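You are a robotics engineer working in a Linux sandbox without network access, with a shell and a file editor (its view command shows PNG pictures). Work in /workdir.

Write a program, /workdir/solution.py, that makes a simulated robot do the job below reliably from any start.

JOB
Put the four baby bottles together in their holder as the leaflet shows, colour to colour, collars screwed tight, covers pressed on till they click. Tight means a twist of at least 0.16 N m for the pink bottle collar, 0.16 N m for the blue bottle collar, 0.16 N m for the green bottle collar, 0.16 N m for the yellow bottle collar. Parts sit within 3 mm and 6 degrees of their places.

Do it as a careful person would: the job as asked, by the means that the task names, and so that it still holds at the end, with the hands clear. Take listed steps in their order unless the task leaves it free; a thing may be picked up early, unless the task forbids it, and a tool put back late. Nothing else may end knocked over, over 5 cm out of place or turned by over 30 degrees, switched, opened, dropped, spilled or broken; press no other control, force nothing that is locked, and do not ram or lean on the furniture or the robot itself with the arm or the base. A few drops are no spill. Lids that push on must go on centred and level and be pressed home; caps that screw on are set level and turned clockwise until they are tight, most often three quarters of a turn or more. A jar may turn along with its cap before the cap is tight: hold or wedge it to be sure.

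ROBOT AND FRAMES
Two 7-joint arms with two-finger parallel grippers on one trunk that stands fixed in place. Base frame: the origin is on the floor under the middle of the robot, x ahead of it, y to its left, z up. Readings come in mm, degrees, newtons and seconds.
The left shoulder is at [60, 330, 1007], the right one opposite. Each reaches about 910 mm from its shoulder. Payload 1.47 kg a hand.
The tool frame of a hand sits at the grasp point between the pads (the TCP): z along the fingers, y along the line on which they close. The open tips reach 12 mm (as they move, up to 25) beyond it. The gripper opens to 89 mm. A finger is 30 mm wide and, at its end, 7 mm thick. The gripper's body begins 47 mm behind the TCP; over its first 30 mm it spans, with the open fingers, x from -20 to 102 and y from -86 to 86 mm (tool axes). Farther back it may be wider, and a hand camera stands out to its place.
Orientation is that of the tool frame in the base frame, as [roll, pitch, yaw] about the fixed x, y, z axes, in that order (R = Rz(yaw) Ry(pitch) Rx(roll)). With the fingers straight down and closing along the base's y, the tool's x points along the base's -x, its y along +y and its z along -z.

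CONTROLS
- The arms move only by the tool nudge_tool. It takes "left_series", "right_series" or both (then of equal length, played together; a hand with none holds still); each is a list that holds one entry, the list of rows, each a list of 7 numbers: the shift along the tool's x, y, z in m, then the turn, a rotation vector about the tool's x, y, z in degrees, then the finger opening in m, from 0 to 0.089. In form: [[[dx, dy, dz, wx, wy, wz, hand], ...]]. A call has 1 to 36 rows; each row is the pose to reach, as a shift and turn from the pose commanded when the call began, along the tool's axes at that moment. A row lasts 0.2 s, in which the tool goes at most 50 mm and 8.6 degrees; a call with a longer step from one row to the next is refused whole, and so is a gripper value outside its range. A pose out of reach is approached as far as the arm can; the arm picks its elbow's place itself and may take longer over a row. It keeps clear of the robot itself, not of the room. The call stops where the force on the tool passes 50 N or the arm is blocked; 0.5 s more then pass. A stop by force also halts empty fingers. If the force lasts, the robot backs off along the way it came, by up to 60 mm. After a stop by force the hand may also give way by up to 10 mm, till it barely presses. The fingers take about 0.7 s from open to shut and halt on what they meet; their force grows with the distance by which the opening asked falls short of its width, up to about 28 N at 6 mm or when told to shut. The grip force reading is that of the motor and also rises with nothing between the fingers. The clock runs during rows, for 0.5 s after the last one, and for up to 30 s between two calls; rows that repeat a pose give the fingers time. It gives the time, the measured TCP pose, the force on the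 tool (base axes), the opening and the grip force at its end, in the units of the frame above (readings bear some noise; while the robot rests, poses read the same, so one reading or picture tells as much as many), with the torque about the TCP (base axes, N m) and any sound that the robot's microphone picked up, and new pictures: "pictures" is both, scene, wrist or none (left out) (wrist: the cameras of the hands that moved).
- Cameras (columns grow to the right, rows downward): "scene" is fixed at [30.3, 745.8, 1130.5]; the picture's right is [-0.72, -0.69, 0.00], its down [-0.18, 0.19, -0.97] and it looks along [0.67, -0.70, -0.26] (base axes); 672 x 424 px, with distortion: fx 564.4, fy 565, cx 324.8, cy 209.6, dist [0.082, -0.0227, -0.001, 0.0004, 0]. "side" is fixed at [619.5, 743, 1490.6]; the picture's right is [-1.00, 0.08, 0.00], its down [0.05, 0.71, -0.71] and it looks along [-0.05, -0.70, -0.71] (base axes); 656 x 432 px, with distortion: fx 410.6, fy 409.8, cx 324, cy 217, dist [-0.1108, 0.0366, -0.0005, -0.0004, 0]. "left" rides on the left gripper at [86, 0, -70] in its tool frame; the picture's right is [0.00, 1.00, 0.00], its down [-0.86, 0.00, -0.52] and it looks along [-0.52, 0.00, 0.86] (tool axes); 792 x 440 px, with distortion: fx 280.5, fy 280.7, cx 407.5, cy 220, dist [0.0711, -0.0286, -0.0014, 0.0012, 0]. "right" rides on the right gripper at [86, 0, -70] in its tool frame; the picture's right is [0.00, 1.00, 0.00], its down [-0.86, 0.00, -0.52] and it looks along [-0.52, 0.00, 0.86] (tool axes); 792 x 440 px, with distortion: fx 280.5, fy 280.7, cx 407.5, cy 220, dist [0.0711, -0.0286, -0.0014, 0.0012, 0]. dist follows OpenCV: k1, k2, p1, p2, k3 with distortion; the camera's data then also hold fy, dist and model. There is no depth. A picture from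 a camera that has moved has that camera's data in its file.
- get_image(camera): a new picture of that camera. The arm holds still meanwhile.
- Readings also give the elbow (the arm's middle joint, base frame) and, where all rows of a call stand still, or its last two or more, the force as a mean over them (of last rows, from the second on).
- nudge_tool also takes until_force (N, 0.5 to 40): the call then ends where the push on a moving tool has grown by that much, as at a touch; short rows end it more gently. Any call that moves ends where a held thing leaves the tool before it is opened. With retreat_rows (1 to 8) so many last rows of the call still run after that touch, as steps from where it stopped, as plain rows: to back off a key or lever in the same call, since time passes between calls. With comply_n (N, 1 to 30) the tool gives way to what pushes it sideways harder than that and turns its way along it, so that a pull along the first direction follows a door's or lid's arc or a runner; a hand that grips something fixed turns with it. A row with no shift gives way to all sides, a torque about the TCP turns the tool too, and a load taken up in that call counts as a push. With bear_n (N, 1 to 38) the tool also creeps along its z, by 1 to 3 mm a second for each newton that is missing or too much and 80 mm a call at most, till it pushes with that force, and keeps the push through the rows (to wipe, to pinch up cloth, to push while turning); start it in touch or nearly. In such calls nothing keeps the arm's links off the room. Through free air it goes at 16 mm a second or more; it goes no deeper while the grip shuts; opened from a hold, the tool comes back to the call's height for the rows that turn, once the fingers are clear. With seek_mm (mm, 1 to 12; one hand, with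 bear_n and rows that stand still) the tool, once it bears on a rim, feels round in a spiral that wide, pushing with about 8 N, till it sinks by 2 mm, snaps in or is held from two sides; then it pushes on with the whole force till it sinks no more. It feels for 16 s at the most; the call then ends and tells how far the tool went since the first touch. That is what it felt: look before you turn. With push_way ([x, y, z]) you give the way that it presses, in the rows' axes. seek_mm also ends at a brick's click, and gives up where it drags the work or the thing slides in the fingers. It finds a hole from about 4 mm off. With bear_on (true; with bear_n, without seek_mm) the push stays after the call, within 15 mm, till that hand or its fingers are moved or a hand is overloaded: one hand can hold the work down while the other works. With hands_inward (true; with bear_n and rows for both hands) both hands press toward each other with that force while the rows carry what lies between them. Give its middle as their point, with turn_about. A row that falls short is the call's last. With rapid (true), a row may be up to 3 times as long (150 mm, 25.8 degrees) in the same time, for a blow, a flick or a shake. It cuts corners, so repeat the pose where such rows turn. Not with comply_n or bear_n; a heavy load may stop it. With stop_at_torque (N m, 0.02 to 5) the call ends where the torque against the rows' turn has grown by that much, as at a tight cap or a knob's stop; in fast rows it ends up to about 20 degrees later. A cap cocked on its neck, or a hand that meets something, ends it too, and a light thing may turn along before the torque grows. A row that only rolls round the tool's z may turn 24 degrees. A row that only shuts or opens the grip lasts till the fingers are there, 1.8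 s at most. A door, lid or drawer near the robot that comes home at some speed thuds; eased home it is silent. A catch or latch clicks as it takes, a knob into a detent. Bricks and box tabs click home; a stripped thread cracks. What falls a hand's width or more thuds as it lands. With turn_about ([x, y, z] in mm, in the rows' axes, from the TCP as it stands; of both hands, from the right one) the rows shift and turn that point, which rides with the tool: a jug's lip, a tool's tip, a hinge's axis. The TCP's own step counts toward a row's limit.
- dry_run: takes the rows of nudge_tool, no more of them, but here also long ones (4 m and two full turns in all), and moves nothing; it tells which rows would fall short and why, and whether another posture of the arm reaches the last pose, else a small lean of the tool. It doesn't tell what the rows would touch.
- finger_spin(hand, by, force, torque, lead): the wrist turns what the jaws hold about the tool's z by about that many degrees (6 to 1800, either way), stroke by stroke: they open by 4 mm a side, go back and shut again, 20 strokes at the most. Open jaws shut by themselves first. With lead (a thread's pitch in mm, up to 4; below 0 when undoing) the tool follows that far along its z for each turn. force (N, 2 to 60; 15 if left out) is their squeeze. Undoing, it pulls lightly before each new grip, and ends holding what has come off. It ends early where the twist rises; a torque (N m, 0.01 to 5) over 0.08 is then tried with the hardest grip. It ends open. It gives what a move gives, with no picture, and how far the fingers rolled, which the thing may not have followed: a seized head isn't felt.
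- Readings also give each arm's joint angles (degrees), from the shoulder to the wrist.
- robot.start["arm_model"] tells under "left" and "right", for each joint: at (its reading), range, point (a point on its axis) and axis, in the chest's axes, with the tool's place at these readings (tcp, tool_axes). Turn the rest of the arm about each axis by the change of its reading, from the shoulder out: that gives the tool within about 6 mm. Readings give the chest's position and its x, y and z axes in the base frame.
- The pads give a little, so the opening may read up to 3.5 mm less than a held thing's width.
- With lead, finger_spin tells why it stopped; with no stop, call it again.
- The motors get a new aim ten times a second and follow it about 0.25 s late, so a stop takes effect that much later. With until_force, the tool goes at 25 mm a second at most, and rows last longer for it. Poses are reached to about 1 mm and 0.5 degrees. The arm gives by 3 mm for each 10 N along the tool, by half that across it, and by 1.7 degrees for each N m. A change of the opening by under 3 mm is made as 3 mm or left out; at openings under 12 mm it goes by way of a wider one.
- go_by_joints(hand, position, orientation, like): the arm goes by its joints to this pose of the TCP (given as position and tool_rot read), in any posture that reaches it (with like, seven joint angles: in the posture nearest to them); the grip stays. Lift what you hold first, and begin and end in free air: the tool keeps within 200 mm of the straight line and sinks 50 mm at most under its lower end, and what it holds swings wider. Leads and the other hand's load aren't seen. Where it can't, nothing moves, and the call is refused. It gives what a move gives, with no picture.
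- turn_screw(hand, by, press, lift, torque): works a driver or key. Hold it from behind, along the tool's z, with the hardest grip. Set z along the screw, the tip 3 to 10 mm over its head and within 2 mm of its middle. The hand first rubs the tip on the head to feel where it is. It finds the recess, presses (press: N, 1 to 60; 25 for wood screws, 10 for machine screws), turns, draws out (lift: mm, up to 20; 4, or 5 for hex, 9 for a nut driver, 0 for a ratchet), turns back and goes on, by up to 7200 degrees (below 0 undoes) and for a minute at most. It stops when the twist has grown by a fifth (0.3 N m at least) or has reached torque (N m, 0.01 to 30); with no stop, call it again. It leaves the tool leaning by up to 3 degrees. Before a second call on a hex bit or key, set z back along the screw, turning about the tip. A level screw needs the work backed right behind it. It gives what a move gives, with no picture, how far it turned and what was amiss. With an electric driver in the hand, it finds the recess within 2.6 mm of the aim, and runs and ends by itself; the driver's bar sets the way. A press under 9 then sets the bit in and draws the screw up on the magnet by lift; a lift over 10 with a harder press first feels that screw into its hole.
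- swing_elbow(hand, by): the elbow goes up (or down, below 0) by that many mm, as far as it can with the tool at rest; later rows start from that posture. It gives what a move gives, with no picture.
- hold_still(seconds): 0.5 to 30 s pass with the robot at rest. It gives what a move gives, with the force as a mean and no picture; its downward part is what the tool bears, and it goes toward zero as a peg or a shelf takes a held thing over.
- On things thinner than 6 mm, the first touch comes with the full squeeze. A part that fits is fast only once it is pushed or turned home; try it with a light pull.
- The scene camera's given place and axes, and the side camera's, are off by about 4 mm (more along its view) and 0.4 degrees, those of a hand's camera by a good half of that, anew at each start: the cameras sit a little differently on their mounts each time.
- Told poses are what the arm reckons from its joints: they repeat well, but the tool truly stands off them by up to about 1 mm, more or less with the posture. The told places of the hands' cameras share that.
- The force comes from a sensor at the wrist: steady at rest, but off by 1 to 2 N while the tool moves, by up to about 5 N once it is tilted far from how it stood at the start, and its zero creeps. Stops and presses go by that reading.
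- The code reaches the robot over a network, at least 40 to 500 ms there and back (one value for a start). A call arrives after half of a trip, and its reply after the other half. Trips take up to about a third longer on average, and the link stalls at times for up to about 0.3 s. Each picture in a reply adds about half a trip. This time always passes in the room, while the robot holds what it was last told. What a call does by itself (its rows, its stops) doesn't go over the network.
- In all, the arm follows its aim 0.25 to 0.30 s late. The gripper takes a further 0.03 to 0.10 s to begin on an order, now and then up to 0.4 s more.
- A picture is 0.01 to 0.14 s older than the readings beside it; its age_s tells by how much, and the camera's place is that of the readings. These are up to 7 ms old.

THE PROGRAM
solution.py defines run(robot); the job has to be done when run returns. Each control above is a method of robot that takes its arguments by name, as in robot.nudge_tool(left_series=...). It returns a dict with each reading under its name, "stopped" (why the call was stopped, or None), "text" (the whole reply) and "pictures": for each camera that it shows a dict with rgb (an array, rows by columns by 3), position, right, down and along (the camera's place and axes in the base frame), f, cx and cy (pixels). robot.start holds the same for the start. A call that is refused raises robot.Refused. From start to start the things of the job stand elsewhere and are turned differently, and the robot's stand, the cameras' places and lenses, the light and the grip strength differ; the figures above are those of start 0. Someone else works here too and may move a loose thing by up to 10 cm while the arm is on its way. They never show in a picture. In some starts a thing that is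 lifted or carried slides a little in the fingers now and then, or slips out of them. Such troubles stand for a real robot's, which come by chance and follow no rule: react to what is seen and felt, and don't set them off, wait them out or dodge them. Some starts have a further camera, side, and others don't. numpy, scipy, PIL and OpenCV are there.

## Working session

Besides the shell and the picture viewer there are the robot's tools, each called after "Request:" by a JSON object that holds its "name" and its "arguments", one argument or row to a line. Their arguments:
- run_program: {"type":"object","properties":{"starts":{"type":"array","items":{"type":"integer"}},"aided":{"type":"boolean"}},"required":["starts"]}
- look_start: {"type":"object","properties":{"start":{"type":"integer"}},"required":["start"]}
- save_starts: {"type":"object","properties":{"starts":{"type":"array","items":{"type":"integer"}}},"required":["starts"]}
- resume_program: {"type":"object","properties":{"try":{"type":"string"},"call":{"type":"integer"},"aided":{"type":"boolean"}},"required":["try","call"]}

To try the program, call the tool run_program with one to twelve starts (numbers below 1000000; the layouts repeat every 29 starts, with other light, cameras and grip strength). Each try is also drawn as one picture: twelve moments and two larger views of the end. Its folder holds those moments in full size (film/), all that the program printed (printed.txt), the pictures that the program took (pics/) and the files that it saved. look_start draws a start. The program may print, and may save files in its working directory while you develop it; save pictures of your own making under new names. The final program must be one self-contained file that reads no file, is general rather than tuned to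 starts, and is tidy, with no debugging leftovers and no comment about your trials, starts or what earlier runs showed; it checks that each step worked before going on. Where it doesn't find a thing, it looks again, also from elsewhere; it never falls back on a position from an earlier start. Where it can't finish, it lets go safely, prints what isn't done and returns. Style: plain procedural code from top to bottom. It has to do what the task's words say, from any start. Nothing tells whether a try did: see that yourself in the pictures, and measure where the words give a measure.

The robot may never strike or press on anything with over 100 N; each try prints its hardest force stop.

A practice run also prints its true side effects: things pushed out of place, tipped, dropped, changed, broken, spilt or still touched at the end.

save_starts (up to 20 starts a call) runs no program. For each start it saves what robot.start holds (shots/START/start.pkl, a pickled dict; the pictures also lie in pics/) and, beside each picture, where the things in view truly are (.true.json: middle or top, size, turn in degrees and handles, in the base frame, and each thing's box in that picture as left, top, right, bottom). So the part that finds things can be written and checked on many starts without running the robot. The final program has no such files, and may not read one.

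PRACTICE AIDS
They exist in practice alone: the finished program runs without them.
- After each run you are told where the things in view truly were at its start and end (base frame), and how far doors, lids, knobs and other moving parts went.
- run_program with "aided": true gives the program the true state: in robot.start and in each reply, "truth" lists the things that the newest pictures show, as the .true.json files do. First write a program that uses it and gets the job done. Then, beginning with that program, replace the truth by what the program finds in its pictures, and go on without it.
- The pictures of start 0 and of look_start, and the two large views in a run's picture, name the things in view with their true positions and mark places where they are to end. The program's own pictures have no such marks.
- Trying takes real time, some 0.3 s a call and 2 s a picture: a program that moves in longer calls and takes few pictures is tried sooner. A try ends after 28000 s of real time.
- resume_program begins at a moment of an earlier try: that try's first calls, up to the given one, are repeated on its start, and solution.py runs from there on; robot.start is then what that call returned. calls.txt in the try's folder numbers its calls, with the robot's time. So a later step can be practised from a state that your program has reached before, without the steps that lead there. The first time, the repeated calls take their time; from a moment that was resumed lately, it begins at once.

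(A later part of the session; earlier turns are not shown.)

Request:
{"name": "run_program", "arguments": {
  "starts": [43,44,45,46,47,48,49,50,51,52,53,54],
  "aided": true
}}

```text
start 43: the program ran to its end; ended at 1364 s after 614 calls; force stops 0; side effects: none; picture: runs/026_start43/film.png
truly, at the start (base frame, mm): pink baby bottle middle [765.0, 330.0, 789.0], turned -91.0 degrees; vent tube middle [720.0, -167.0, 784.0], turned -81.0 degrees; bottle teat middle [631.0, 263.0, 760.0], turned -87.0 degrees; blue baby bottle middle [546.0, 410.0, 789.0], turned -97.0 degrees; vent tube middle [731.0, -232.0, 784.0], turned -81.0 degrees; bottle teat middle [679.0, 194.0, 760.0], turned -119.0 degrees; green baby bottle middle [627.0, 325.0, 789.0], turned -93.0 degrees; vent tube middle [785.0, -157.0, 784.0], turned -81.0 degrees; bottle teat middle [680.0, 100.0, 760.0], turned -98.0 degrees; yellow baby bottle middle [691.0, 406.0, 789.0], turned -95.0 degrees; vent tube middle [796.0, -222.0, 784.0], turned -81.0 degrees; bottle teat middle [715.0, -93.0, 760.0], turned -89.0 degrees; pink bottle collar middle [586.0, 66.0, 752.0], turned -90.0 degrees; pink teat cover middle [641.0, -104.0, 762.0], turned -78.0 degrees; blue bottle collar middle [566.0, 216.0, 752.0], turned -96.0 degrees; blue teat cover middle [560.0, -104.0, 762.0], turned -99.0 degrees
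truly, at the end (base frame, mm): pink baby bottle middle [751.0, 223.0, 794.0], turned 154.0 degrees; vent tube middle [750.0, 223.0, 818.0], turned -147.0 degrees; bottle teat middle [751.0, 67.0, 868.0], turned 164.0 degrees; blue baby bottle middle [752.0, 144.0, 794.0], turned 138.0 degrees; vent tube middle [751.0, -12.0, 818.0], turned -153.0 degrees; bottle teat middle [750.0, 223.0, 868.0], turned 148.0 degrees; green baby bottle middle [752.0, 67.0, 794.0], turned 139.0 degrees; vent tube middle [751.0, 143.0, 818.0], turned -148.0 degrees; bottle teat middle [751.0, 143.0, 868.0], turned 178.0 degrees; yellow baby bottle middle [751.0, -12.0, 794.0], turned 144.0 degrees; vent tube middle [751.0, 67.0, 818.0], turned -146.0 degrees; bottle teat middle [751.0, -12.0, 868.0], turned -176.0 degrees; pink bottle collar middle [751.0, 223.0, 845.0], turned -54.0 degrees; pink teat cover middle [751.0, 223.0, 873.0], turned -53.0 degrees; blue bottle collar middle [752.0, 144.0, 845.0], turned -73.0 degrees; blue teat cover middle [752.0, 144.0, 873.0], turned -73.0 degrees
All four bottles are put together.

start 44: the program ran to its end; ended at 1527 s after 668 calls; force stops 0; side effects: none; picture: runs/026_start44/film.png
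truly, at the start (base frame, mm): pink baby bottle middle [711.0, 309.0, 789.0], turned -63.0 degrees; vent tube middle [753.0, -166.0, 784.0], turned -103.0 degrees; bottle teat middle [666.0, 226.0, 760.0], turned -114.0 degrees; blue baby bottle middle [602.0, 401.0, 789.0], turned -75.0 degrees; vent tube middle [738.0, -230.0, 784.0], turned -103.0 degrees; bottle teat middle [656.0, 147.0, 760.0], turned -63.0 degrees; green baby bottle middle [620.0, 322.0, 789.0], turned -79.0 degrees; vent tube middle [817.0, -180.0, 784.0], turned -103.0 degrees; bottle teat middle [653.0, 43.0, 760.0], turned -80.0 degrees; yellow baby bottle middle [809.0, 392.0, 789.0], turned -97.0 degrees; vent tube middle [803.0, -245.0, 784.0], turned -103.0 degrees; bottle teat middle [667.0, -23.0, 760.0], turned -69.0 degrees; pink bottle collar middle [583.0, 71.0, 752.0], turned -105.0 degrees; pink teat cover middle [725.0, -97.0, 762.0], turned -95.0 degrees; blue bottle collar middle [571.0, 236.0, 752.0], turned -77.0 degrees; blue teat cover middle [645.0, -122.0, 762.0], turned -124.0 degrees
truly, at the end (base frame, mm): pink baby bottle middle [752.0, 223.0, 794.0], turned -178.0 degrees; vent tube middle [752.0, 223.0, 818.0], turned -171.0 degrees; bottle teat middle [752.0, 223.0, 868.0], turned 153.0 degrees; blue baby bottle middle [750.0, 144.0, 794.0], turned 148.0 degrees; vent tube middle [752.0, 67.0, 818.0], turned 170.0 degrees; bottle teat middle [750.0, 144.0, 868.0], turned -163.0 degrees; green baby bottle middle [752.0, 67.0, 794.0], turned 153.0 degrees; vent tube middle [750.0, 145.0, 818.0], turned -176.0 degrees; bottle teat middle [752.0, 67.0, 868.0], turned 174.0 degrees; yellow baby bottle middle [750.0, -13.0, 794.0], turned 131.0 degrees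; vent tube middle [750.0, -13.0, 818.0], turned 174.0 degrees; bottle teat middle [750.0, -13.0, 868.0], turned -169.0 degrees; pink bottle collar middle [752.0, 223.0, 845.0], turned -66.0 degrees; pink teat cover middle [725.0, -97.0, 762.0], turned -95.0 degrees; blue bottle collar middle [750.0, 144.0, 845.0], turned -68.0 degrees; blue teat cover middle [750.0, 144.0, 873.0], turned -100.0 degrees
Not done - pink bottle: cover not put on

start 45: the program ran to its end; ended at 1553 s after 620 calls; force stops 1, the hardest at 50 N; side effects: none; picture: runs/026_start45/film.png
truly, at the start (base frame, mm): pink baby bottle middle [741.0, 323.0, 789.0], turned -100.0 degrees; vent tube middle [719.0, -138.0, 784.0], turned -94.0 degrees; bottle teat middle [649.0, 200.0, 760.0], turned -87.0 degrees; blue baby bottle middle [588.0, 395.0, 789.0], turned -84.0 degrees; vent tube middle [714.0, -204.0, 784.0], turned -94.0 degrees; bottle teat middle [678.0, 132.0, 760.0], turned -79.0 degrees; green baby bottle middle [592.0, 321.0, 789.0], turned -97.0 degrees; vent tube middle [785.0, -143.0, 784.0], turned -94.0 degrees; bottle teat middle [668.0, 66.0, 760.0], turned -81.0 degrees; yellow baby bottle middle [701.0, 416.0, 789.0], turned -94.0 degrees; vent tube middle [780.0, -208.0, 784.0], turned -94.0 degrees; bottle teat middle [631.0, -9.0, 760.0], turned -83.0 degrees; pink bottle collar middle [565.0, 73.0, 752.0], turned -90.0 degrees; pink teat cover middle [642.0, -84.0, 762.0], turned -101.0 degrees; blue bottle collar middle [559.0, 226.0, 752.0], turned -106.0 degrees; blue teat cover middle [547.0, -102.0, 762.0], turned -84.0 degrees
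truly, at the end (base frame, mm): pink baby bottle middle [752.0, 223.0, 794.0], turned 137.0 degrees; vent tube middle [751.0, 223.0, 818.0], turned -163.0 degrees; bottle teat middle [751.0, 223.0, 868.0], turned 179.0 degrees; blue baby bottle middle [752.0, 144.0, 794.0], turned 135.0 degrees; vent tube middle [752.0, -11.0, 818.0], turned 178.0 degrees; bottle teat middle [751.0, 67.0, 868.0], turned 153.0 degrees; green baby bottle middle [752.0, 67.0, 794.0], turned 135.0 degrees; vent tube middle [751.0, 144.0, 818.0], turned -180.0 degrees; bottle teat middle [751.0, 144.0, 868.0], turned 180.0 degrees; yellow baby bottle middle [752.0, -11.0, 794.0], turned 132.0 degrees; vent tube middle [751.0, 67.0, 818.0], turned 162.0 degrees; bottle teat middle [752.0, -11.0, 868.0], turned 179.0 degrees; pink bottle collar middle [752.0, 223.0, 845.0], turned -61.0 degrees; pink teat cover middle [752.0, 223.0, 873.0], turned -75.0 degrees; blue bottle collar middle [752.0, 144.0, 845.0], turned -98.0 degrees; blue teat cover middle [752.0, 144.0, 873.0], turned -58.0 degrees
All four bottles are put together.

start 46: the program ran to its end; ended at 1544 s after 647 calls; force stops 0; side effects: none; picture: runs/026_start46/film.png
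truly, at the start (base frame, mm): pink baby bottle middle [721.0, 321.0, 789.0], turned -99.0 degrees; vent tube middle [790.0, -144.0, 784.0], turned -125.0 degrees; bottle teat middle [646.0, 221.0, 760.0], turned -83.0 degrees; blue baby bottle middle [613.0, 423.0, 789.0], turned -83.0 degrees; vent tube middle [752.0, -197.0, 784.0], turned -125.0 degrees; bottle teat middle [679.0, 146.0, 760.0], turned -72.0 degrees; green baby bottle middle [586.0, 338.0, 789.0], turned -124.0 degrees; vent tube middle [844.0, -182.0, 784.0], turned -125.0 degrees; bottle teat middle [635.0, 62.0, 760.0], turned -82.0 degrees; yellow baby bottle middle [697.0, 396.0, 789.0], turned -93.0 degrees; vent tube middle [805.0, -236.0, 784.0], turned -125.0 degrees; bottle teat middle [643.0, -6.0, 760.0], turned -87.0 degrees; pink bottle collar middle [572.0, 70.0, 752.0], turned -101.0 degrees; pink teat cover middle [656.0, -127.0, 762.0], turned -73.0 degrees; blue bottle collar middle [571.0, 235.0, 752.0], turned -94.0 degrees; blue teat cover middle [565.0, -124.0, 762.0], turned -85.0 degrees
truly, at the end (base frame, mm): pink baby bottle middle [751.0, 221.0, 794.0], turned 146.0 degrees; vent tube middle [750.0, 221.0, 818.0], turned 168.0 degrees; bottle teat middle [751.0, 221.0, 868.0], turned -177.0 degrees; blue baby bottle middle [751.0, 145.0, 794.0], turned 151.0 degrees; vent tube middle [750.0, 67.0, 818.0], turned 152.0 degrees; bottle teat middle [750.0, 145.0, 868.0], turned -160.0 degrees; green baby bottle middle [751.0, 67.0, 794.0], turned 113.0 degrees; vent tube middle [750.0, 145.0, 818.0], turned 171.0 degrees; bottle teat middle [750.0, 67.0, 868.0], turned 176.0 degrees; yellow baby bottle middle [752.0, -12.0, 794.0], turned -15.0 degrees; vent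 tube middle [751.0, -12.0, 818.0], turned 3.0 degrees; bottle teat middle [751.0, -12.0, 868.0], turned 20.0 degrees; pink bottle collar middle [751.0, 221.0, 845.0], turned -65.0 degrees; pink teat cover middle [751.0, 221.0, 873.0], turned -46.0 degrees; blue bottle collar middle [751.0, 145.0, 845.0], turned -74.0 degrees; blue teat cover middle [751.0, 145.0, 873.0], turned -59.0 degrees
All four bottles are put together.

start 47: the program ran to its end; ended at 1531 s after 649 calls; force stops 0; side effects: none; picture: runs/026_start47/film.png
truly, at the start (base frame, mm): pink baby bottle middle [739.0, 291.0, 789.0], turned -108.0 degrees; vent tube middle [739.0, -142.0, 784.0], turned -77.0 degrees; bottle teat middle [656.0, 252.0, 760.0], turned -109.0 degrees; blue baby bottle middle [577.0, 406.0, 789.0], turned -57.0 degrees; vent tube middle [753.0, -206.0, 784.0], turned -77.0 degrees; bottle teat middle [648.0, 123.0, 760.0], turned -65.0 degrees; green baby bottle middle [566.0, 296.0, 789.0], turned -67.0 degrees; vent tube middle [803.0, -127.0, 784.0], turned -77.0 degrees; bottle teat middle [666.0, 183.0, 760.0], turned -104.0 degrees; yellow baby bottle middle [780.0, 408.0, 789.0], turned -90.0 degrees; vent tube middle [818.0, -191.0, 784.0], turned -77.0 degrees; bottle teat middle [660.0, -10.0, 760.0], turned -105.0 degrees; pink bottle collar middle [576.0, 70.0, 752.0], turned -106.0 degrees; pink teat cover middle [652.0, -120.0, 762.0], turned -88.0 degrees; blue bottle collar middle [588.0, 220.0, 752.0], turned -83.0 degrees; blue teat cover middle [553.0, -133.0, 762.0], turned -92.0 degrees
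truly, at the end (base frame, mm): pink baby bottle middle [751.0, 222.0, 794.0], turned 134.0 degrees; vent tube middle [751.0, 222.0, 818.0], turned -148.0 degrees; bottle teat middle [749.0, 142.0, 868.0], turned 145.0 degrees; blue baby bottle middle [749.0, 142.0, 794.0], turned 168.0 degrees; vent tube middle [753.0, -14.0, 818.0], turned -163.0 degrees; bottle teat middle [751.0, 67.0, 868.0], turned -164.0 degrees; green baby bottle middle [752.0, 67.0, 794.0], turned 180.0 degrees; vent tube middle [749.0, 142.0, 818.0], turned -155.0 degrees; bottle teat middle [751.0, 222.0, 868.0], turned 166.0 degrees; yellow baby bottle middle [752.0, -13.0, 794.0], turned 141.0 degrees; vent tube middle [751.0, 67.0, 818.0], turned -150.0 degrees; bottle teat middle [752.0, -14.0, 868.0], turned 147.0 degrees; pink bottle collar middle [751.0, 222.0, 845.0], turned -65.0 degrees; pink teat cover middle [751.0, 222.0, 873.0], turned -58.0 degrees; blue bottle collar middle [749.0, 142.0, 845.0], turned -71.0 degrees; blue teat cover middle [749.0, 142.0, 873.0], turned -62.0 degrees
All four bottles are put together.

start 48: the program ran to its end; ended at 2024 s after 741 calls; force stops 0; side effects: none; picture: runs/026_start48/film.png
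truly, at the start (base frame, mm): pink baby bottle middle [740.0, 291.0, 789.0], turned -89.0 degrees; vent tube middle [747.0, -171.0, 784.0], turned -65.0 degrees; bottle teat middle [676.0, 253.0, 760.0], turned -109.0 degrees; blue baby bottle middle [550.0, 423.0, 789.0], turned -97.0 degrees; vent tube middle [774.0, -231.0, 784.0], turned -65.0 degrees; bottle teat middle [675.0, 165.0, 760.0], turned -75.0 degrees; green baby bottle middle [583.0, 338.0, 789.0], turned -102.0 degrees; vent tube middle [807.0, -143.0, 784.0], turned -65.0 degrees; bottle teat middle [620.0, 52.0, 760.0], turned -74.0 degrees; yellow baby bottle middle [680.0, 374.0, 789.0], turned -113.0 degrees; vent tube middle [834.0, -203.0, 784.0], turned -65.0 degrees; bottle teat middle [680.0, 73.0, 760.0], turned -66.0 degrees; pink bottle collar middle [559.0, 54.0, 752.0], turned -91.0 degrees; pink teat cover middle [644.0, -100.0, 762.0], turned -70.0 degrees; blue bottle collar middle [561.0, 226.0, 752.0], turned -116.0 degrees; blue teat cover middle [571.0, -91.0, 762.0], turned -85.0 degrees
truly, at the end (base frame, mm): pink baby bottle middle [751.0, 223.0, 794.0], turned 153.0 degrees; vent tube middle [750.0, 223.0, 818.0], turned -137.0 degrees; bottle teat middle [750.0, 223.0, 868.0], turned 148.0 degrees; blue baby bottle middle [750.0, 145.0, 794.0], turned 42.0 degrees; vent tube middle [751.0, -13.0, 818.0], turned 131.0 degrees; bottle teat middle [751.0, 67.0, 868.0], turned 175.0 degrees; green baby bottle middle [752.0, 67.0, 794.0], turned 120.0 degrees; vent tube middle [750.0, 146.0, 818.0], turned 134.0 degrees; bottle teat middle [751.0, -13.0, 868.0], turned 96.0 degrees; yellow baby bottle middle [752.0, -13.0, 794.0], turned 43.0 degrees; vent tube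 middle [752.0, 67.0, 818.0], turned -146.0 degrees; bottle teat middle [749.0, 146.0, 868.0], turned 101.0 degrees; pink bottle collar middle [751.0, 223.0, 845.0], turned -58.0 degrees; pink teat cover middle [751.0, 223.0, 873.0], turned -53.0 degrees; blue bottle collar middle [750.0, 145.0, 845.0], turned 170.0 degrees; blue teat cover middle [750.0, 145.0, 873.0], turned -60.0 degrees
Not done - green bottle: bottle, vent, teat, collar, cover not put on; yellow bottle: cover not put on

start 49: the program ran to its end; ended at 1438 s after 617 calls; force stops 1, the hardest at 50 N; side effects: none; picture: runs/026_start49/film.png
truly, at the start (base frame, mm): pink baby bottle middle [718.0, 310.0, 789.0], turned -63.0 degrees; vent tube middle [735.0, -176.0, 784.0], turned -65.0 degrees; bottle teat middle [628.0, 212.0, 760.0], turned -91.0 degrees; blue baby bottle middle [611.0, 402.0, 789.0], turned -80.0 degrees; vent tube middle [763.0, -236.0, 784.0], turned -65.0 degrees; bottle teat middle [663.0, 155.0, 760.0], turned -93.0 degrees; green baby bottle middle [613.0, 319.0, 789.0], turned -104.0 degrees; vent tube middle [795.0, -148.0, 784.0], turned -65.0 degrees; bottle teat middle [650.0, 78.0, 760.0], turned -83.0 degrees; yellow baby bottle middle [722.0, 406.0, 789.0], turned -94.0 degrees; vent tube middle [823.0, -208.0, 784.0], turned -65.0 degrees; bottle teat middle [731.0, -73.0, 760.0], turned -109.0 degrees; pink bottle collar middle [580.0, 56.0, 752.0], turned -79.0 degrees; pink teat cover middle [663.0, -123.0, 762.0], turned -89.0 degrees; blue bottle collar middle [560.0, 211.0, 752.0], turned -78.0 degrees; blue teat cover middle [560.0, -129.0, 762.0], turned -101.0 degrees
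truly, at the end (base frame, mm): pink baby bottle middle [750.0, 221.0, 794.0], turned -169.0 degrees; vent tube middle [751.0, 221.0, 818.0], turned -115.0 degrees; bottle teat middle [752.0, -12.0, 868.0], turned 149.0 degrees; blue baby bottle middle [751.0, 145.0, 794.0], turned 146.0 degrees; vent tube middle [752.0, -12.0, 818.0], turned -152.0 degrees; bottle teat middle [751.0, 221.0, 868.0], turned -172.0 degrees; green baby bottle middle [751.0, 67.0, 794.0], turned 149.0 degrees; vent tube middle [751.0, 144.0, 818.0], turned -147.0 degrees; bottle teat middle [751.0, 145.0, 868.0], turned -173.0 degrees; yellow baby bottle middle [752.0, -11.0, 794.0], turned 130.0 degrees; vent tube middle [751.0, 67.0, 818.0], turned -132.0 degrees; bottle teat middle [751.0, 67.0, 868.0], turned 139.0 degrees; pink bottle collar middle [750.0, 221.0, 845.0], turned -32.0 degrees; pink teat cover middle [750.0, 221.0, 873.0], turned -57.0 degrees; blue bottle collar middle [751.0, 145.0, 845.0], turned -66.0 degrees; blue teat cover middle [751.0, 145.0, 873.0], turned -73.0 degrees
All four bottles are put together.

start 50: the program ran to its end; ended at 2204 s after 790 calls; force stops 0; side effects: bb cover yellow on the floor; picture: runs/026_start50/film.png
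truly, at the start (base frame, mm): pink baby bottle middle [769.0, 317.0, 789.0], turned -73.0 degrees; vent tube middle [787.0, -150.0, 784.0], turned -118.0 degrees; bottle teat middle [636.0, 208.0, 760.0], turned -91.0 degrees; blue baby bottle middle [612.0, 422.0, 789.0], turned -99.0 degrees; vent tube middle [756.0, -209.0, 784.0], turned -118.0 degrees; bottle teat middle [648.0, 125.0, 760.0], turned -114.0 degrees; green baby bottle middle [574.0, 299.0, 789.0], turned -64.0 degrees; vent tube middle [845.0, -181.0, 784.0], turned -118.0 degrees; bottle teat middle [679.0, 59.0, 760.0], turned -82.0 degrees; yellow baby bottle middle [755.0, 411.0, 789.0], turned -110.0 degrees; vent tube middle [815.0, -240.0, 784.0], turned -118.0 degrees; bottle teat middle [654.0, -40.0, 760.0], turned -92.0 degrees; pink bottle collar middle [585.0, 73.0, 752.0], turned -90.0 degrees; pink teat cover middle [675.0, -111.0, 762.0], turned -81.0 degrees; blue bottle collar middle [681.0, 311.0, 752.0], turned -94.0 degrees; blue teat cover middle [594.0, -120.0, 762.0], turned -79.0 degrees
truly, at the end (base frame, mm): pink baby bottle middle [749.0, 221.0, 794.0], turned -171.0 degrees; vent tube middle [749.0, 220.0, 818.0], turned -170.0 degrees; bottle teat middle [749.0, 221.0, 868.0], turned -167.0 degrees; blue baby bottle middle [751.0, 143.0, 794.0], turned 120.0 degrees; vent tube middle [751.0, 65.0, 818.0], turned 171.0 degrees; bottle teat middle [750.0, 143.0, 868.0], turned 144.0 degrees; green baby bottle middle [752.0, 65.0, 794.0], turned -174.0 degrees; vent tube middle [751.0, 142.0, 818.0], turned 159.0 degrees; bottle teat middle [750.0, -13.0, 868.0], turned -145.0 degrees; yellow baby bottle middle [750.0, -13.0, 794.0], turned 165.0 degrees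; vent tube middle [750.0, -13.0, 818.0], turned -159.0 degrees; bottle teat middle [751.0, 65.0, 868.0], turned -173.0 degrees; pink bottle collar middle [749.0, 221.0, 845.0], turned -38.0 degrees; pink teat cover middle [749.0, 221.0, 873.0], turned -54.0 degrees; blue bottle collar middle [751.0, 143.0, 845.0], turned -99.0 degrees; blue teat cover middle [751.0, 143.0, 873.0], turned -56.0 degrees
Not done - yellow bottle: cover not put on

start 51: the program ran to its end; ended at 1430 s after 641 calls; force stops 1, the hardest at 50 N; side effects: none; picture: runs/026_start51/film.png
truly, at the start (base frame, mm): pink baby bottle middle [687.0, 315.0, 789.0], turned -108.0 degrees; vent tube middle [741.0, -142.0, 784.0], turned -100.0 degrees; bottle teat middle [662.0, 233.0, 760.0], turned -88.0 degrees; blue baby bottle middle [556.0, 392.0, 789.0], turned -85.0 degrees; vent tube middle [729.0, -207.0, 784.0], turned -100.0 degrees; bottle teat middle [671.0, 170.0, 760.0], turned -121.0 degrees; green baby bottle middle [579.0, 303.0, 789.0], turned -107.0 degrees; vent tube middle [806.0, -154.0, 784.0], turned -100.0 degrees; bottle teat middle [681.0, 69.0, 760.0], turned -82.0 degrees; yellow baby bottle middle [733.0, 410.0, 789.0], turned -101.0 degrees; vent tube middle [794.0, -219.0, 784.0], turned -100.0 degrees; bottle teat middle [670.0, -14.0, 760.0], turned -72.0 degrees; pink bottle collar middle [552.0, 73.0, 752.0], turned -91.0 degrees; pink teat cover middle [657.0, -130.0, 762.0], turned -102.0 degrees; blue bottle collar middle [587.0, 213.0, 752.0], turned -78.0 degrees; blue teat cover middle [583.0, -125.0, 762.0], turned -91.0 degrees
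truly, at the end (base frame, mm): pink baby bottle middle [752.0, 223.0, 794.0], turned 145.0 degrees; vent tube middle [751.0, 224.0, 818.0], turned -160.0 degrees; bottle teat middle [751.0, 67.0, 868.0], turned 139.0 degrees; blue baby bottle middle [751.0, 144.0, 794.0], turned 151.0 degrees; vent tube middle [751.0, 67.0, 818.0], turned 161.0 degrees; bottle teat middle [751.0, 223.0, 868.0], turned 157.0 degrees; green baby bottle middle [751.0, 67.0, 794.0], turned 118.0 degrees; vent tube middle [751.0, 144.0, 818.0], turned -171.0 degrees; bottle teat middle [750.0, 144.0, 868.0], turned 180.0 degrees; yellow baby bottle middle [751.0, -11.0, 794.0], turned 53.0 degrees; vent tube middle [751.0, -10.0, 818.0], turned 103.0 degrees; bottle teat middle [750.0, -10.0, 868.0], turned 113.0 degrees; pink bottle collar middle [752.0, 223.0, 845.0], turned -31.0 degrees; pink teat cover middle [752.0, 223.0, 873.0], turned -74.0 degrees; blue bottle collar middle [751.0, 144.0, 845.0], turned -63.0 degrees; blue teat cover middle [751.0, 144.0, 873.0], turned -62.0 degrees
All four bottles are put together.

start 52: the program ran to its end; ended at 1322 s after 608 calls; force stops 0; side effects: none; picture: runs/026_start52/film.png
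truly, at the start (base frame, mm): pink baby bottle middle [745.0, 291.0, 789.0], turned -128.0 degrees; vent tube middle [724.0, -116.0, 784.0], turned -80.0 degrees; bottle teat middle [652.0, 200.0, 760.0], turned -74.0 degrees; blue baby bottle middle [567.0, 399.0, 789.0], turned -81.0 degrees; vent tube middle [735.0, -181.0, 784.0], turned -80.0 degrees; bottle teat middle [681.0, 128.0, 760.0], turned -111.0 degrees; green baby bottle middle [640.0, 315.0, 789.0], turned -87.0 degrees; vent tube middle [789.0, -105.0, 784.0], turned -80.0 degrees; bottle teat middle [649.0, 42.0, 760.0], turned -94.0 degrees; yellow baby bottle middle [786.0, 382.0, 789.0], turned -103.0 degrees; vent tube middle [800.0, -170.0, 784.0], turned -80.0 degrees; bottle teat middle [665.0, -36.0, 760.0], turned -100.0 degrees; pink bottle collar middle [574.0, 61.0, 752.0], turned -119.0 degrees; pink teat cover middle [643.0, -129.0, 762.0], turned -87.0 degrees; blue bottle collar middle [549.0, 246.0, 752.0], turned -102.0 degrees; blue teat cover middle [560.0, -103.0, 762.0], turned -87.0 degrees
truly, at the end (base frame, mm): pink baby bottle middle [752.0, 223.0, 794.0], turned 111.0 degrees; vent tube middle [751.0, 223.0, 818.0], turned -157.0 degrees; bottle teat middle [751.0, 223.0, 868.0], turned -174.0 degrees; blue baby bottle middle [750.0, 143.0, 794.0], turned 147.0 degrees; vent tube middle [752.0, -11.0, 818.0], turned -171.0 degrees; bottle teat middle [752.0, 67.0, 868.0], turned 148.0 degrees; green baby bottle middle [752.0, 67.0, 794.0], turned 161.0 degrees; vent tube middle [749.0, 142.0, 818.0], turned -164.0 degrees; bottle teat middle [749.0, 142.0, 868.0], turned 173.0 degrees; yellow baby bottle middle [752.0, -11.0, 794.0], turned 128.0 degrees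; vent tube middle [752.0, 67.0, 818.0], turned -167.0 degrees; bottle teat middle [752.0, -11.0, 868.0], turned 163.0 degrees; pink bottle collar middle [752.0, 223.0, 845.0], turned -90.0 degrees; pink teat cover middle [752.0, 223.0, 873.0], turned -56.0 degrees; blue bottle collar middle [750.0, 143.0, 845.0], turned -96.0 degrees; blue teat cover middle [750.0, 143.0, 873.0], turned -60.0 degrees
All four bottles are put together.

start 53: the program ran to its end; ended at 1449 s after 666 calls; force stops 0; side effects: none; picture: runs/026_start53/film.png
truly, at the start (base frame, mm): pink baby bottle middle [748.0, 302.0, 789.0], turned -121.0 degrees; vent tube middle [721.0, -166.0, 784.0], turned -69.0 degrees; bottle teat middle [670.0, 225.0, 760.0], turned -72.0 degrees; blue baby bottle middle [590.0, 410.0, 789.0], turned -88.0 degrees; vent tube middle [745.0, -228.0, 784.0], turned -69.0 degrees; bottle teat middle [628.0, 160.0, 760.0], turned -87.0 degrees; green baby bottle middle [632.0, 329.0, 789.0], turned -86.0 degrees; vent tube middle [783.0, -142.0, 784.0], turned -69.0 degrees; bottle teat middle [658.0, 68.0, 760.0], turned -105.0 degrees; yellow baby bottle middle [739.0, 414.0, 789.0], turned -86.0 degrees; vent tube middle [806.0, -204.0, 784.0], turned -69.0 degrees; bottle teat middle [665.0, -58.0, 760.0], turned -100.0 degrees; pink bottle collar middle [577.0, 54.0, 752.0], turned -97.0 degrees; pink teat cover middle [647.0, -128.0, 762.0], turned -90.0 degrees; blue bottle collar middle [586.0, 228.0, 752.0], turned -93.0 degrees; blue teat cover middle [548.0, -102.0, 762.0], turned -96.0 degrees
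truly, at the end (base frame, mm): pink baby bottle middle [750.0, 221.0, 794.0], turned 37.0 degrees; vent tube middle [750.0, 221.0, 818.0], turned 134.0 degrees; bottle teat middle [750.0, 145.0, 868.0], turned 26.0 degrees; blue baby bottle middle [750.0, 144.0, 794.0], turned -28.0 degrees; vent tube middle [751.0, -14.0, 818.0], turned 134.0 degrees; bottle teat middle [750.0, 221.0, 868.0], turned 86.0 degrees; green baby bottle middle [750.0, 65.0, 794.0], turned 141.0 degrees; vent tube middle [750.0, 144.0, 818.0], turned 55.0 degrees; bottle teat middle [751.0, 65.0, 868.0], turned 155.0 degrees; yellow baby bottle middle [751.0, -13.0, 794.0], turned 68.0 degrees; vent tube middle [750.0, 65.0, 818.0], turned -147.0 degrees; bottle teat middle [751.0, -13.0, 868.0], turned 92.0 degrees; pink bottle collar middle [750.0, 221.0, 845.0], turned -147.0 degrees; pink teat cover middle [750.0, 221.0, 873.0], turned -60.0 degrees; blue bottle collar middle [750.0, 144.0, 845.0], turned 112.0 degrees; blue teat cover middle [750.0, 144.0, 873.0], turned -69.0 degrees
All four bottles are put together.

start 54: the program ran to its end; ended at 1541 s after 612 calls; force stops 0; side effects: none; picture: runs/026_start54/film.png
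truly, at the start (base frame, mm): pink baby bottle middle [744.0, 297.0, 789.0], turned -120.0 degrees; vent tube middle [730.0, -79.0, 784.0], turned -89.0 degrees; bottle teat middle [674.0, 197.0, 760.0], turned -91.0 degrees; blue baby bottle middle [615.0, 402.0, 789.0], turned -75.0 degrees; vent tube middle [732.0, -145.0, 784.0], turned -89.0 degrees; bottle teat middle [627.0, 124.0, 760.0], turned -81.0 degrees; green baby bottle middle [607.0, 302.0, 789.0], turned -104.0 degrees; vent tube middle [796.0, -77.0, 784.0], turned -89.0 degrees; bottle teat middle [662.0, 46.0, 760.0], turned -110.0 degrees; yellow baby bottle middle [778.0, 389.0, 789.0], turned -103.0 degrees; vent tube middle [798.0, -143.0, 784.0], turned -89.0 degrees; bottle teat middle [658.0, -27.0, 760.0], turned -93.0 degrees; pink bottle collar middle [591.0, 54.0, 752.0], turned -90.0 degrees; pink teat cover middle [662.0, -89.0, 762.0], turned -91.0 degrees; blue bottle collar middle [564.0, 220.0, 752.0], turned -72.0 degrees; blue teat cover middle [564.0, -119.0, 762.0], turned -91.0 degrees
truly, at the end (base frame, mm): pink baby bottle middle [751.0, 223.0, 794.0], turned 135.0 degrees; vent tube middle [751.0, 222.0, 818.0], turned -148.0 degrees; bottle teat middle [752.0, 143.0, 868.0], turned 168.0 degrees; blue baby bottle middle [752.0, 143.0, 794.0], turned 150.0 degrees; vent tube middle [752.0, 143.0, 818.0], turned -167.0 degrees; bottle teat middle [751.0, 223.0, 868.0], turned -154.0 degrees; green baby bottle middle [752.0, 65.0, 794.0], turned 145.0 degrees; vent tube middle [752.0, 66.0, 818.0], turned -171.0 degrees; bottle teat middle [752.0, 66.0, 868.0], turned 156.0 degrees; yellow baby bottle middle [752.0, -11.0, 794.0], turned 120.0 degrees; vent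 tube middle [751.0, -11.0, 818.0], turned -174.0 degrees; bottle teat middle [751.0, -10.0, 868.0], turned 173.0 degrees; pink bottle collar middle [751.0, 223.0, 845.0], turned -45.0 degrees; pink teat cover middle [751.0, 223.0, 873.0], turned -64.0 degrees; blue bottle collar middle [752.0, 143.0, 845.0], turned -63.0 degrees; blue teat cover middle [752.0, 143.0, 873.0], turned -63.0 degrees
All four bottles are put together.
```

```bash
cd /workdir; for s in 43 44 45 46 47 48 49 50 51 52 53 54; do echo == $s; grep -n "STOP\|UNSEEN\|NO LEDGE\|SURVEY\|False\|None\|put_aside" runs/026_start$s/trace.txt | grep -v "stopped in row 1 (.* hand): the held\|^3:" | sed 's/the commanded pose is now the mea[a-z ]*//; s/(the readings are from after the stop)//; s/holder (.*//' | cut -c1-170 | head -24; done
```

```text
== 43
== 44
199:559 1192 take -> None gap 63.7 F(-0.30 -0.10 0.10) 
200:559 1192 put_on -> False 
201:568 1220 SURVEY pic 94 cpu 6 4 loose of 4 {'pink': 4, 'blue': 4, 'green': 4, 'yellow': 4} 
204:574 1242 take -> None gap 63.7 F(-0.40 0.20 -0.20) 
205:574 1242 put_on -> False 
206:583 1270 SURVEY pic 104 cpu 5 4 loose of 4 {'pink': 4, 'blue': 4, 'green': 4, 'yellow': 4} 
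209:589 1291 take -> None gap 63.7 F(-0.1 0.1 -0.6) 
210:589 1291 put_on -> False 
211:598 1319 SURVEY pic 114 cpu 6 4 loose of 4 {'pink': 4, 'blue': 4, 'green': 4, 'yellow': 4} 
214:604 1341 take -> None gap 63.7 F(0.20 0.00 -0.40) 
215:604 1341 put_on -> False 
216:613 1369 SURVEY pic 124 cpu 6 4 loose of 4 {'pink': 4, 'blue': 4, 'green': 4, 'yellow': 4} 
219:619 1391 take -> None gap 63.7 F(0.00 0.10 -0.30) 
220:619 1391 put_on -> False 
221:628 1419 SURVEY pic 134 cpu 5 4 loose of 4 {'pink': 4, 'blue': 4, 'green': 4, 'yellow': 4} 
== 45
181:   STOP 488 stopped in row 4 (left hand): the force on the tool passed its limit at 50 N ; (755.6 65.8 882.4) (-1.6 -0.2 2.2) 
== 46
36:67 228 plan_step vent pink -> None 
== 47
137:   NO LEDGE (752.9 220.4 840.7) gap 42.0 B-135/z794/t0 C9/z848/t0
142:   NO LEDGE (752.9 220.4 838.7) gap 42.0 B-135/z794/t0 C-165/z846/t0
147:   NO LEDGE (752.9 220.4 837.6) gap 42.4 B-141/z794/t0 C22/z845/t0
== 48
7:   STOP 32 stopped in row 7 (left hand): the held thing left the tool; (681.8 318.0 892.3) (0.20 0.00 0.10) 
8:33 132 bring_near -> None gap 0.0 F(0.00 0.00 0.00) 
9:33 132 put_on -> False 
10:42 160 SURVEY pic 27 cpu 35 20 loose of 20 {'pink': 0, 'blue': 0, 'green': 0, 'yellow': 0} 
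40:   STOP 82 stopped in row 3 (left hand): it sank and bears again, or is held from two sides; (747.9 221.3 813.3) (0.9 -0.4 0.5) 
213:   UNSEEN pic 96 cover/pi(643.4 -100.2 740.6) f1.02 -> cover/pi(638.1 -99.3 740.6) f0.22
214:599 1423 take -> None gap 64.0 F(0.00 0.00 0.00) 
215:599 1423 put_on -> False 
216:608 1453 SURVEY pic 105 cpu 6 4 loose of 4 {'pink': 4, 'blue': 4, 'green': 4, 'yellow': 4} 
247:   STOP 655 stopped in row 10 (right hand): the held thing left the tool; (672.0 -125.2 853.2) (-0.40 0.10 0.20) 
248:656 1590 bring_near -> None gap 0.0 F(0.00 0.00 0.00) 
249:656 1590 put_on -> False 
250:665 1619 SURVEY pic 128 cpu 28 1 loose of 6 {'pink': 5, 'blue': 5, 'green': 0, 'yellow': 4} 
252:665 1619 plan_step bottle green -> None 
253:674 1675 SURVEY pic 136 cpu 27 1 loose of 6 {'pink': 5, 'blue': 5, 'green': 0, 'yellow': 4} 
255:674 1675 plan_step bottle green -> None 
256:683 1729 SURVEY pic 144 cpu 27 1 loose of 6 {'pink': 5, 'blue': 5, 'green': 0, 'yellow': 4} 
258:683 1729 plan_step cover yellow -> None 
259:692 1784 SURVEY pic 152 cpu 27 1 loose of 6 {'pink': 5, 'blue': 5, 'green': 0, 'yellow': 4} 
264:   UNSEEN pic 154 collar/ye(752.9 -11.0 833.1) f1.03 -> collar/ye(752.7 -11.3 833.1) f0.36
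266:703 1838 put_aside -> None 
267:703 1838 put_on -> False 
268:712 1867 SURVEY pic 163 cpu 27 1 loose of 6 {'pink': 5, 'blue': 5, 'green': 0, 'yellow': 4} 
274:722 1931 seat_load -> False gap 42.4 F(-0.9 -0.4 6.9) 
== 49
114:   STOP 234 stopped in row 8 (left hand): the force on the tool passed its limit at 50 N ; (755.9 222.7 878.7) (-1.6 0.4 2.7) 
== 50
36:67 227 plan_step vent pink -> None 
162:   STOP 376 stopped in row 3 (left hand): it sank and bears again, or is held from two sides; (750.4 66.5 867.8) (0.2 -0.2 0.8) 
172:   NO LEDGE (749.3 66.8 837.4) gap 42.0 B-76/z794/t0
185:   UNSEEN pic 84 collar/bl(680.5 311.4 741.0) f1.02 -> collar/bl(673.2 305.4 741.0) f0.12
186:480 1169 take -> None gap 63.7 F(0.00 0.00 0.00) 
187:480 1169 put_on -> False 
188:489 1199 SURVEY pic 93 cpu 12 5 loose of 5 {'pink': 4, 'blue': 3, 'green': 4, 'yellow': 4} 
248:640 1607 seat_load -> False gap 46.5 F(1.8 -0.9 5.9) 
251:644 1633 seat_load -> False gap 46.5 F(2.3 0.9 5.6) 
254:648 1659 seat_load -> False gap 46.5 F(1.7 -1.7 6.6) 
256:652 1667 put_aside -> None 
257:652 1667 put_on -> False 
258:661 1696 SURVEY pic 123 cpu 6 1 loose of 1 {'pink': 5, 'blue': 5, 'green': 5, 'yellow': 4} 
264:672 1746 seat_load -> False gap 41.6 F(0.6 -0.2 6.1) 
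267:676 1770 seat_load -> False gap 41.3 F(-0.7 -0.8 5.5) 
270:   STOP 680 stopped in row 3 (right hand): it sank and bears again, or is held from two sides; (744.5 -16.1 901.0) (-0.3 0.3 5.2) 
271:680 1784 seat_load -> False gap 41.3 F(-0.3 0.3 5.2) 
273:684 1793 put_aside -> None 
274:684 1793 put_on -> False 
275:693 1822 SURVEY pic 136 cpu 6 1 loose of 1 {'pink': 5, 'blue': 5, 'green': 5, 'yellow': 4} 
281:704 1870 seat_load -> False gap 41.6 F(0.1 -1.1 6.1) 
284:   STOP 708 stopped in row 3 (right hand): it sank and bears again, or is held from two sides; (749.9 -11.6 898.2) (0.9 0.3 4.3) 
285:708 1882 seat_load -> False gap 40.9 F(0.9 0.3 4.3) 
288:712 1907 seat_load -> False gap 40.9 F(1.2 0.8 6.7) 
== 51
22:   UNSEEN pic 25 bottle/bl(555.8 391.4 740.9) f0.89 -> bottle/bl(566.5 386.9 740.9) f0.06
23:50 170 take -> None gap 69.6 F(0.00 0.00 0.00) 
24:50 170 put_on -> False 
25:59 196 SURVEY pic 34 cpu 35 18 loose of 18 {'pink': 0, 'blue': 0, 'green': 1, 'yellow': 1} 
191:   STOP 509 stopped in row 4 (left hand): the force on the tool passed its limit at 50 N ; (755.4 65.1 882.0) (-1.0 0.3 1.9) 
== 52
== 53
70:   UNSEEN pic 49 teat/(626.6 160.4 741.1) f0.81 -> teat/(615.0 150.8 741.1) f0.02
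71:112 324 take -> None gap 31.9 F(0.00 0.00 0.00) 
72:112 324 put_on -> False 
73:121 350 SURVEY pic 58 cpu 21 12 loose of 12 {'pink': 2, 'blue': 2, 'green': 2, 'yellow': 2} 
== 54
```

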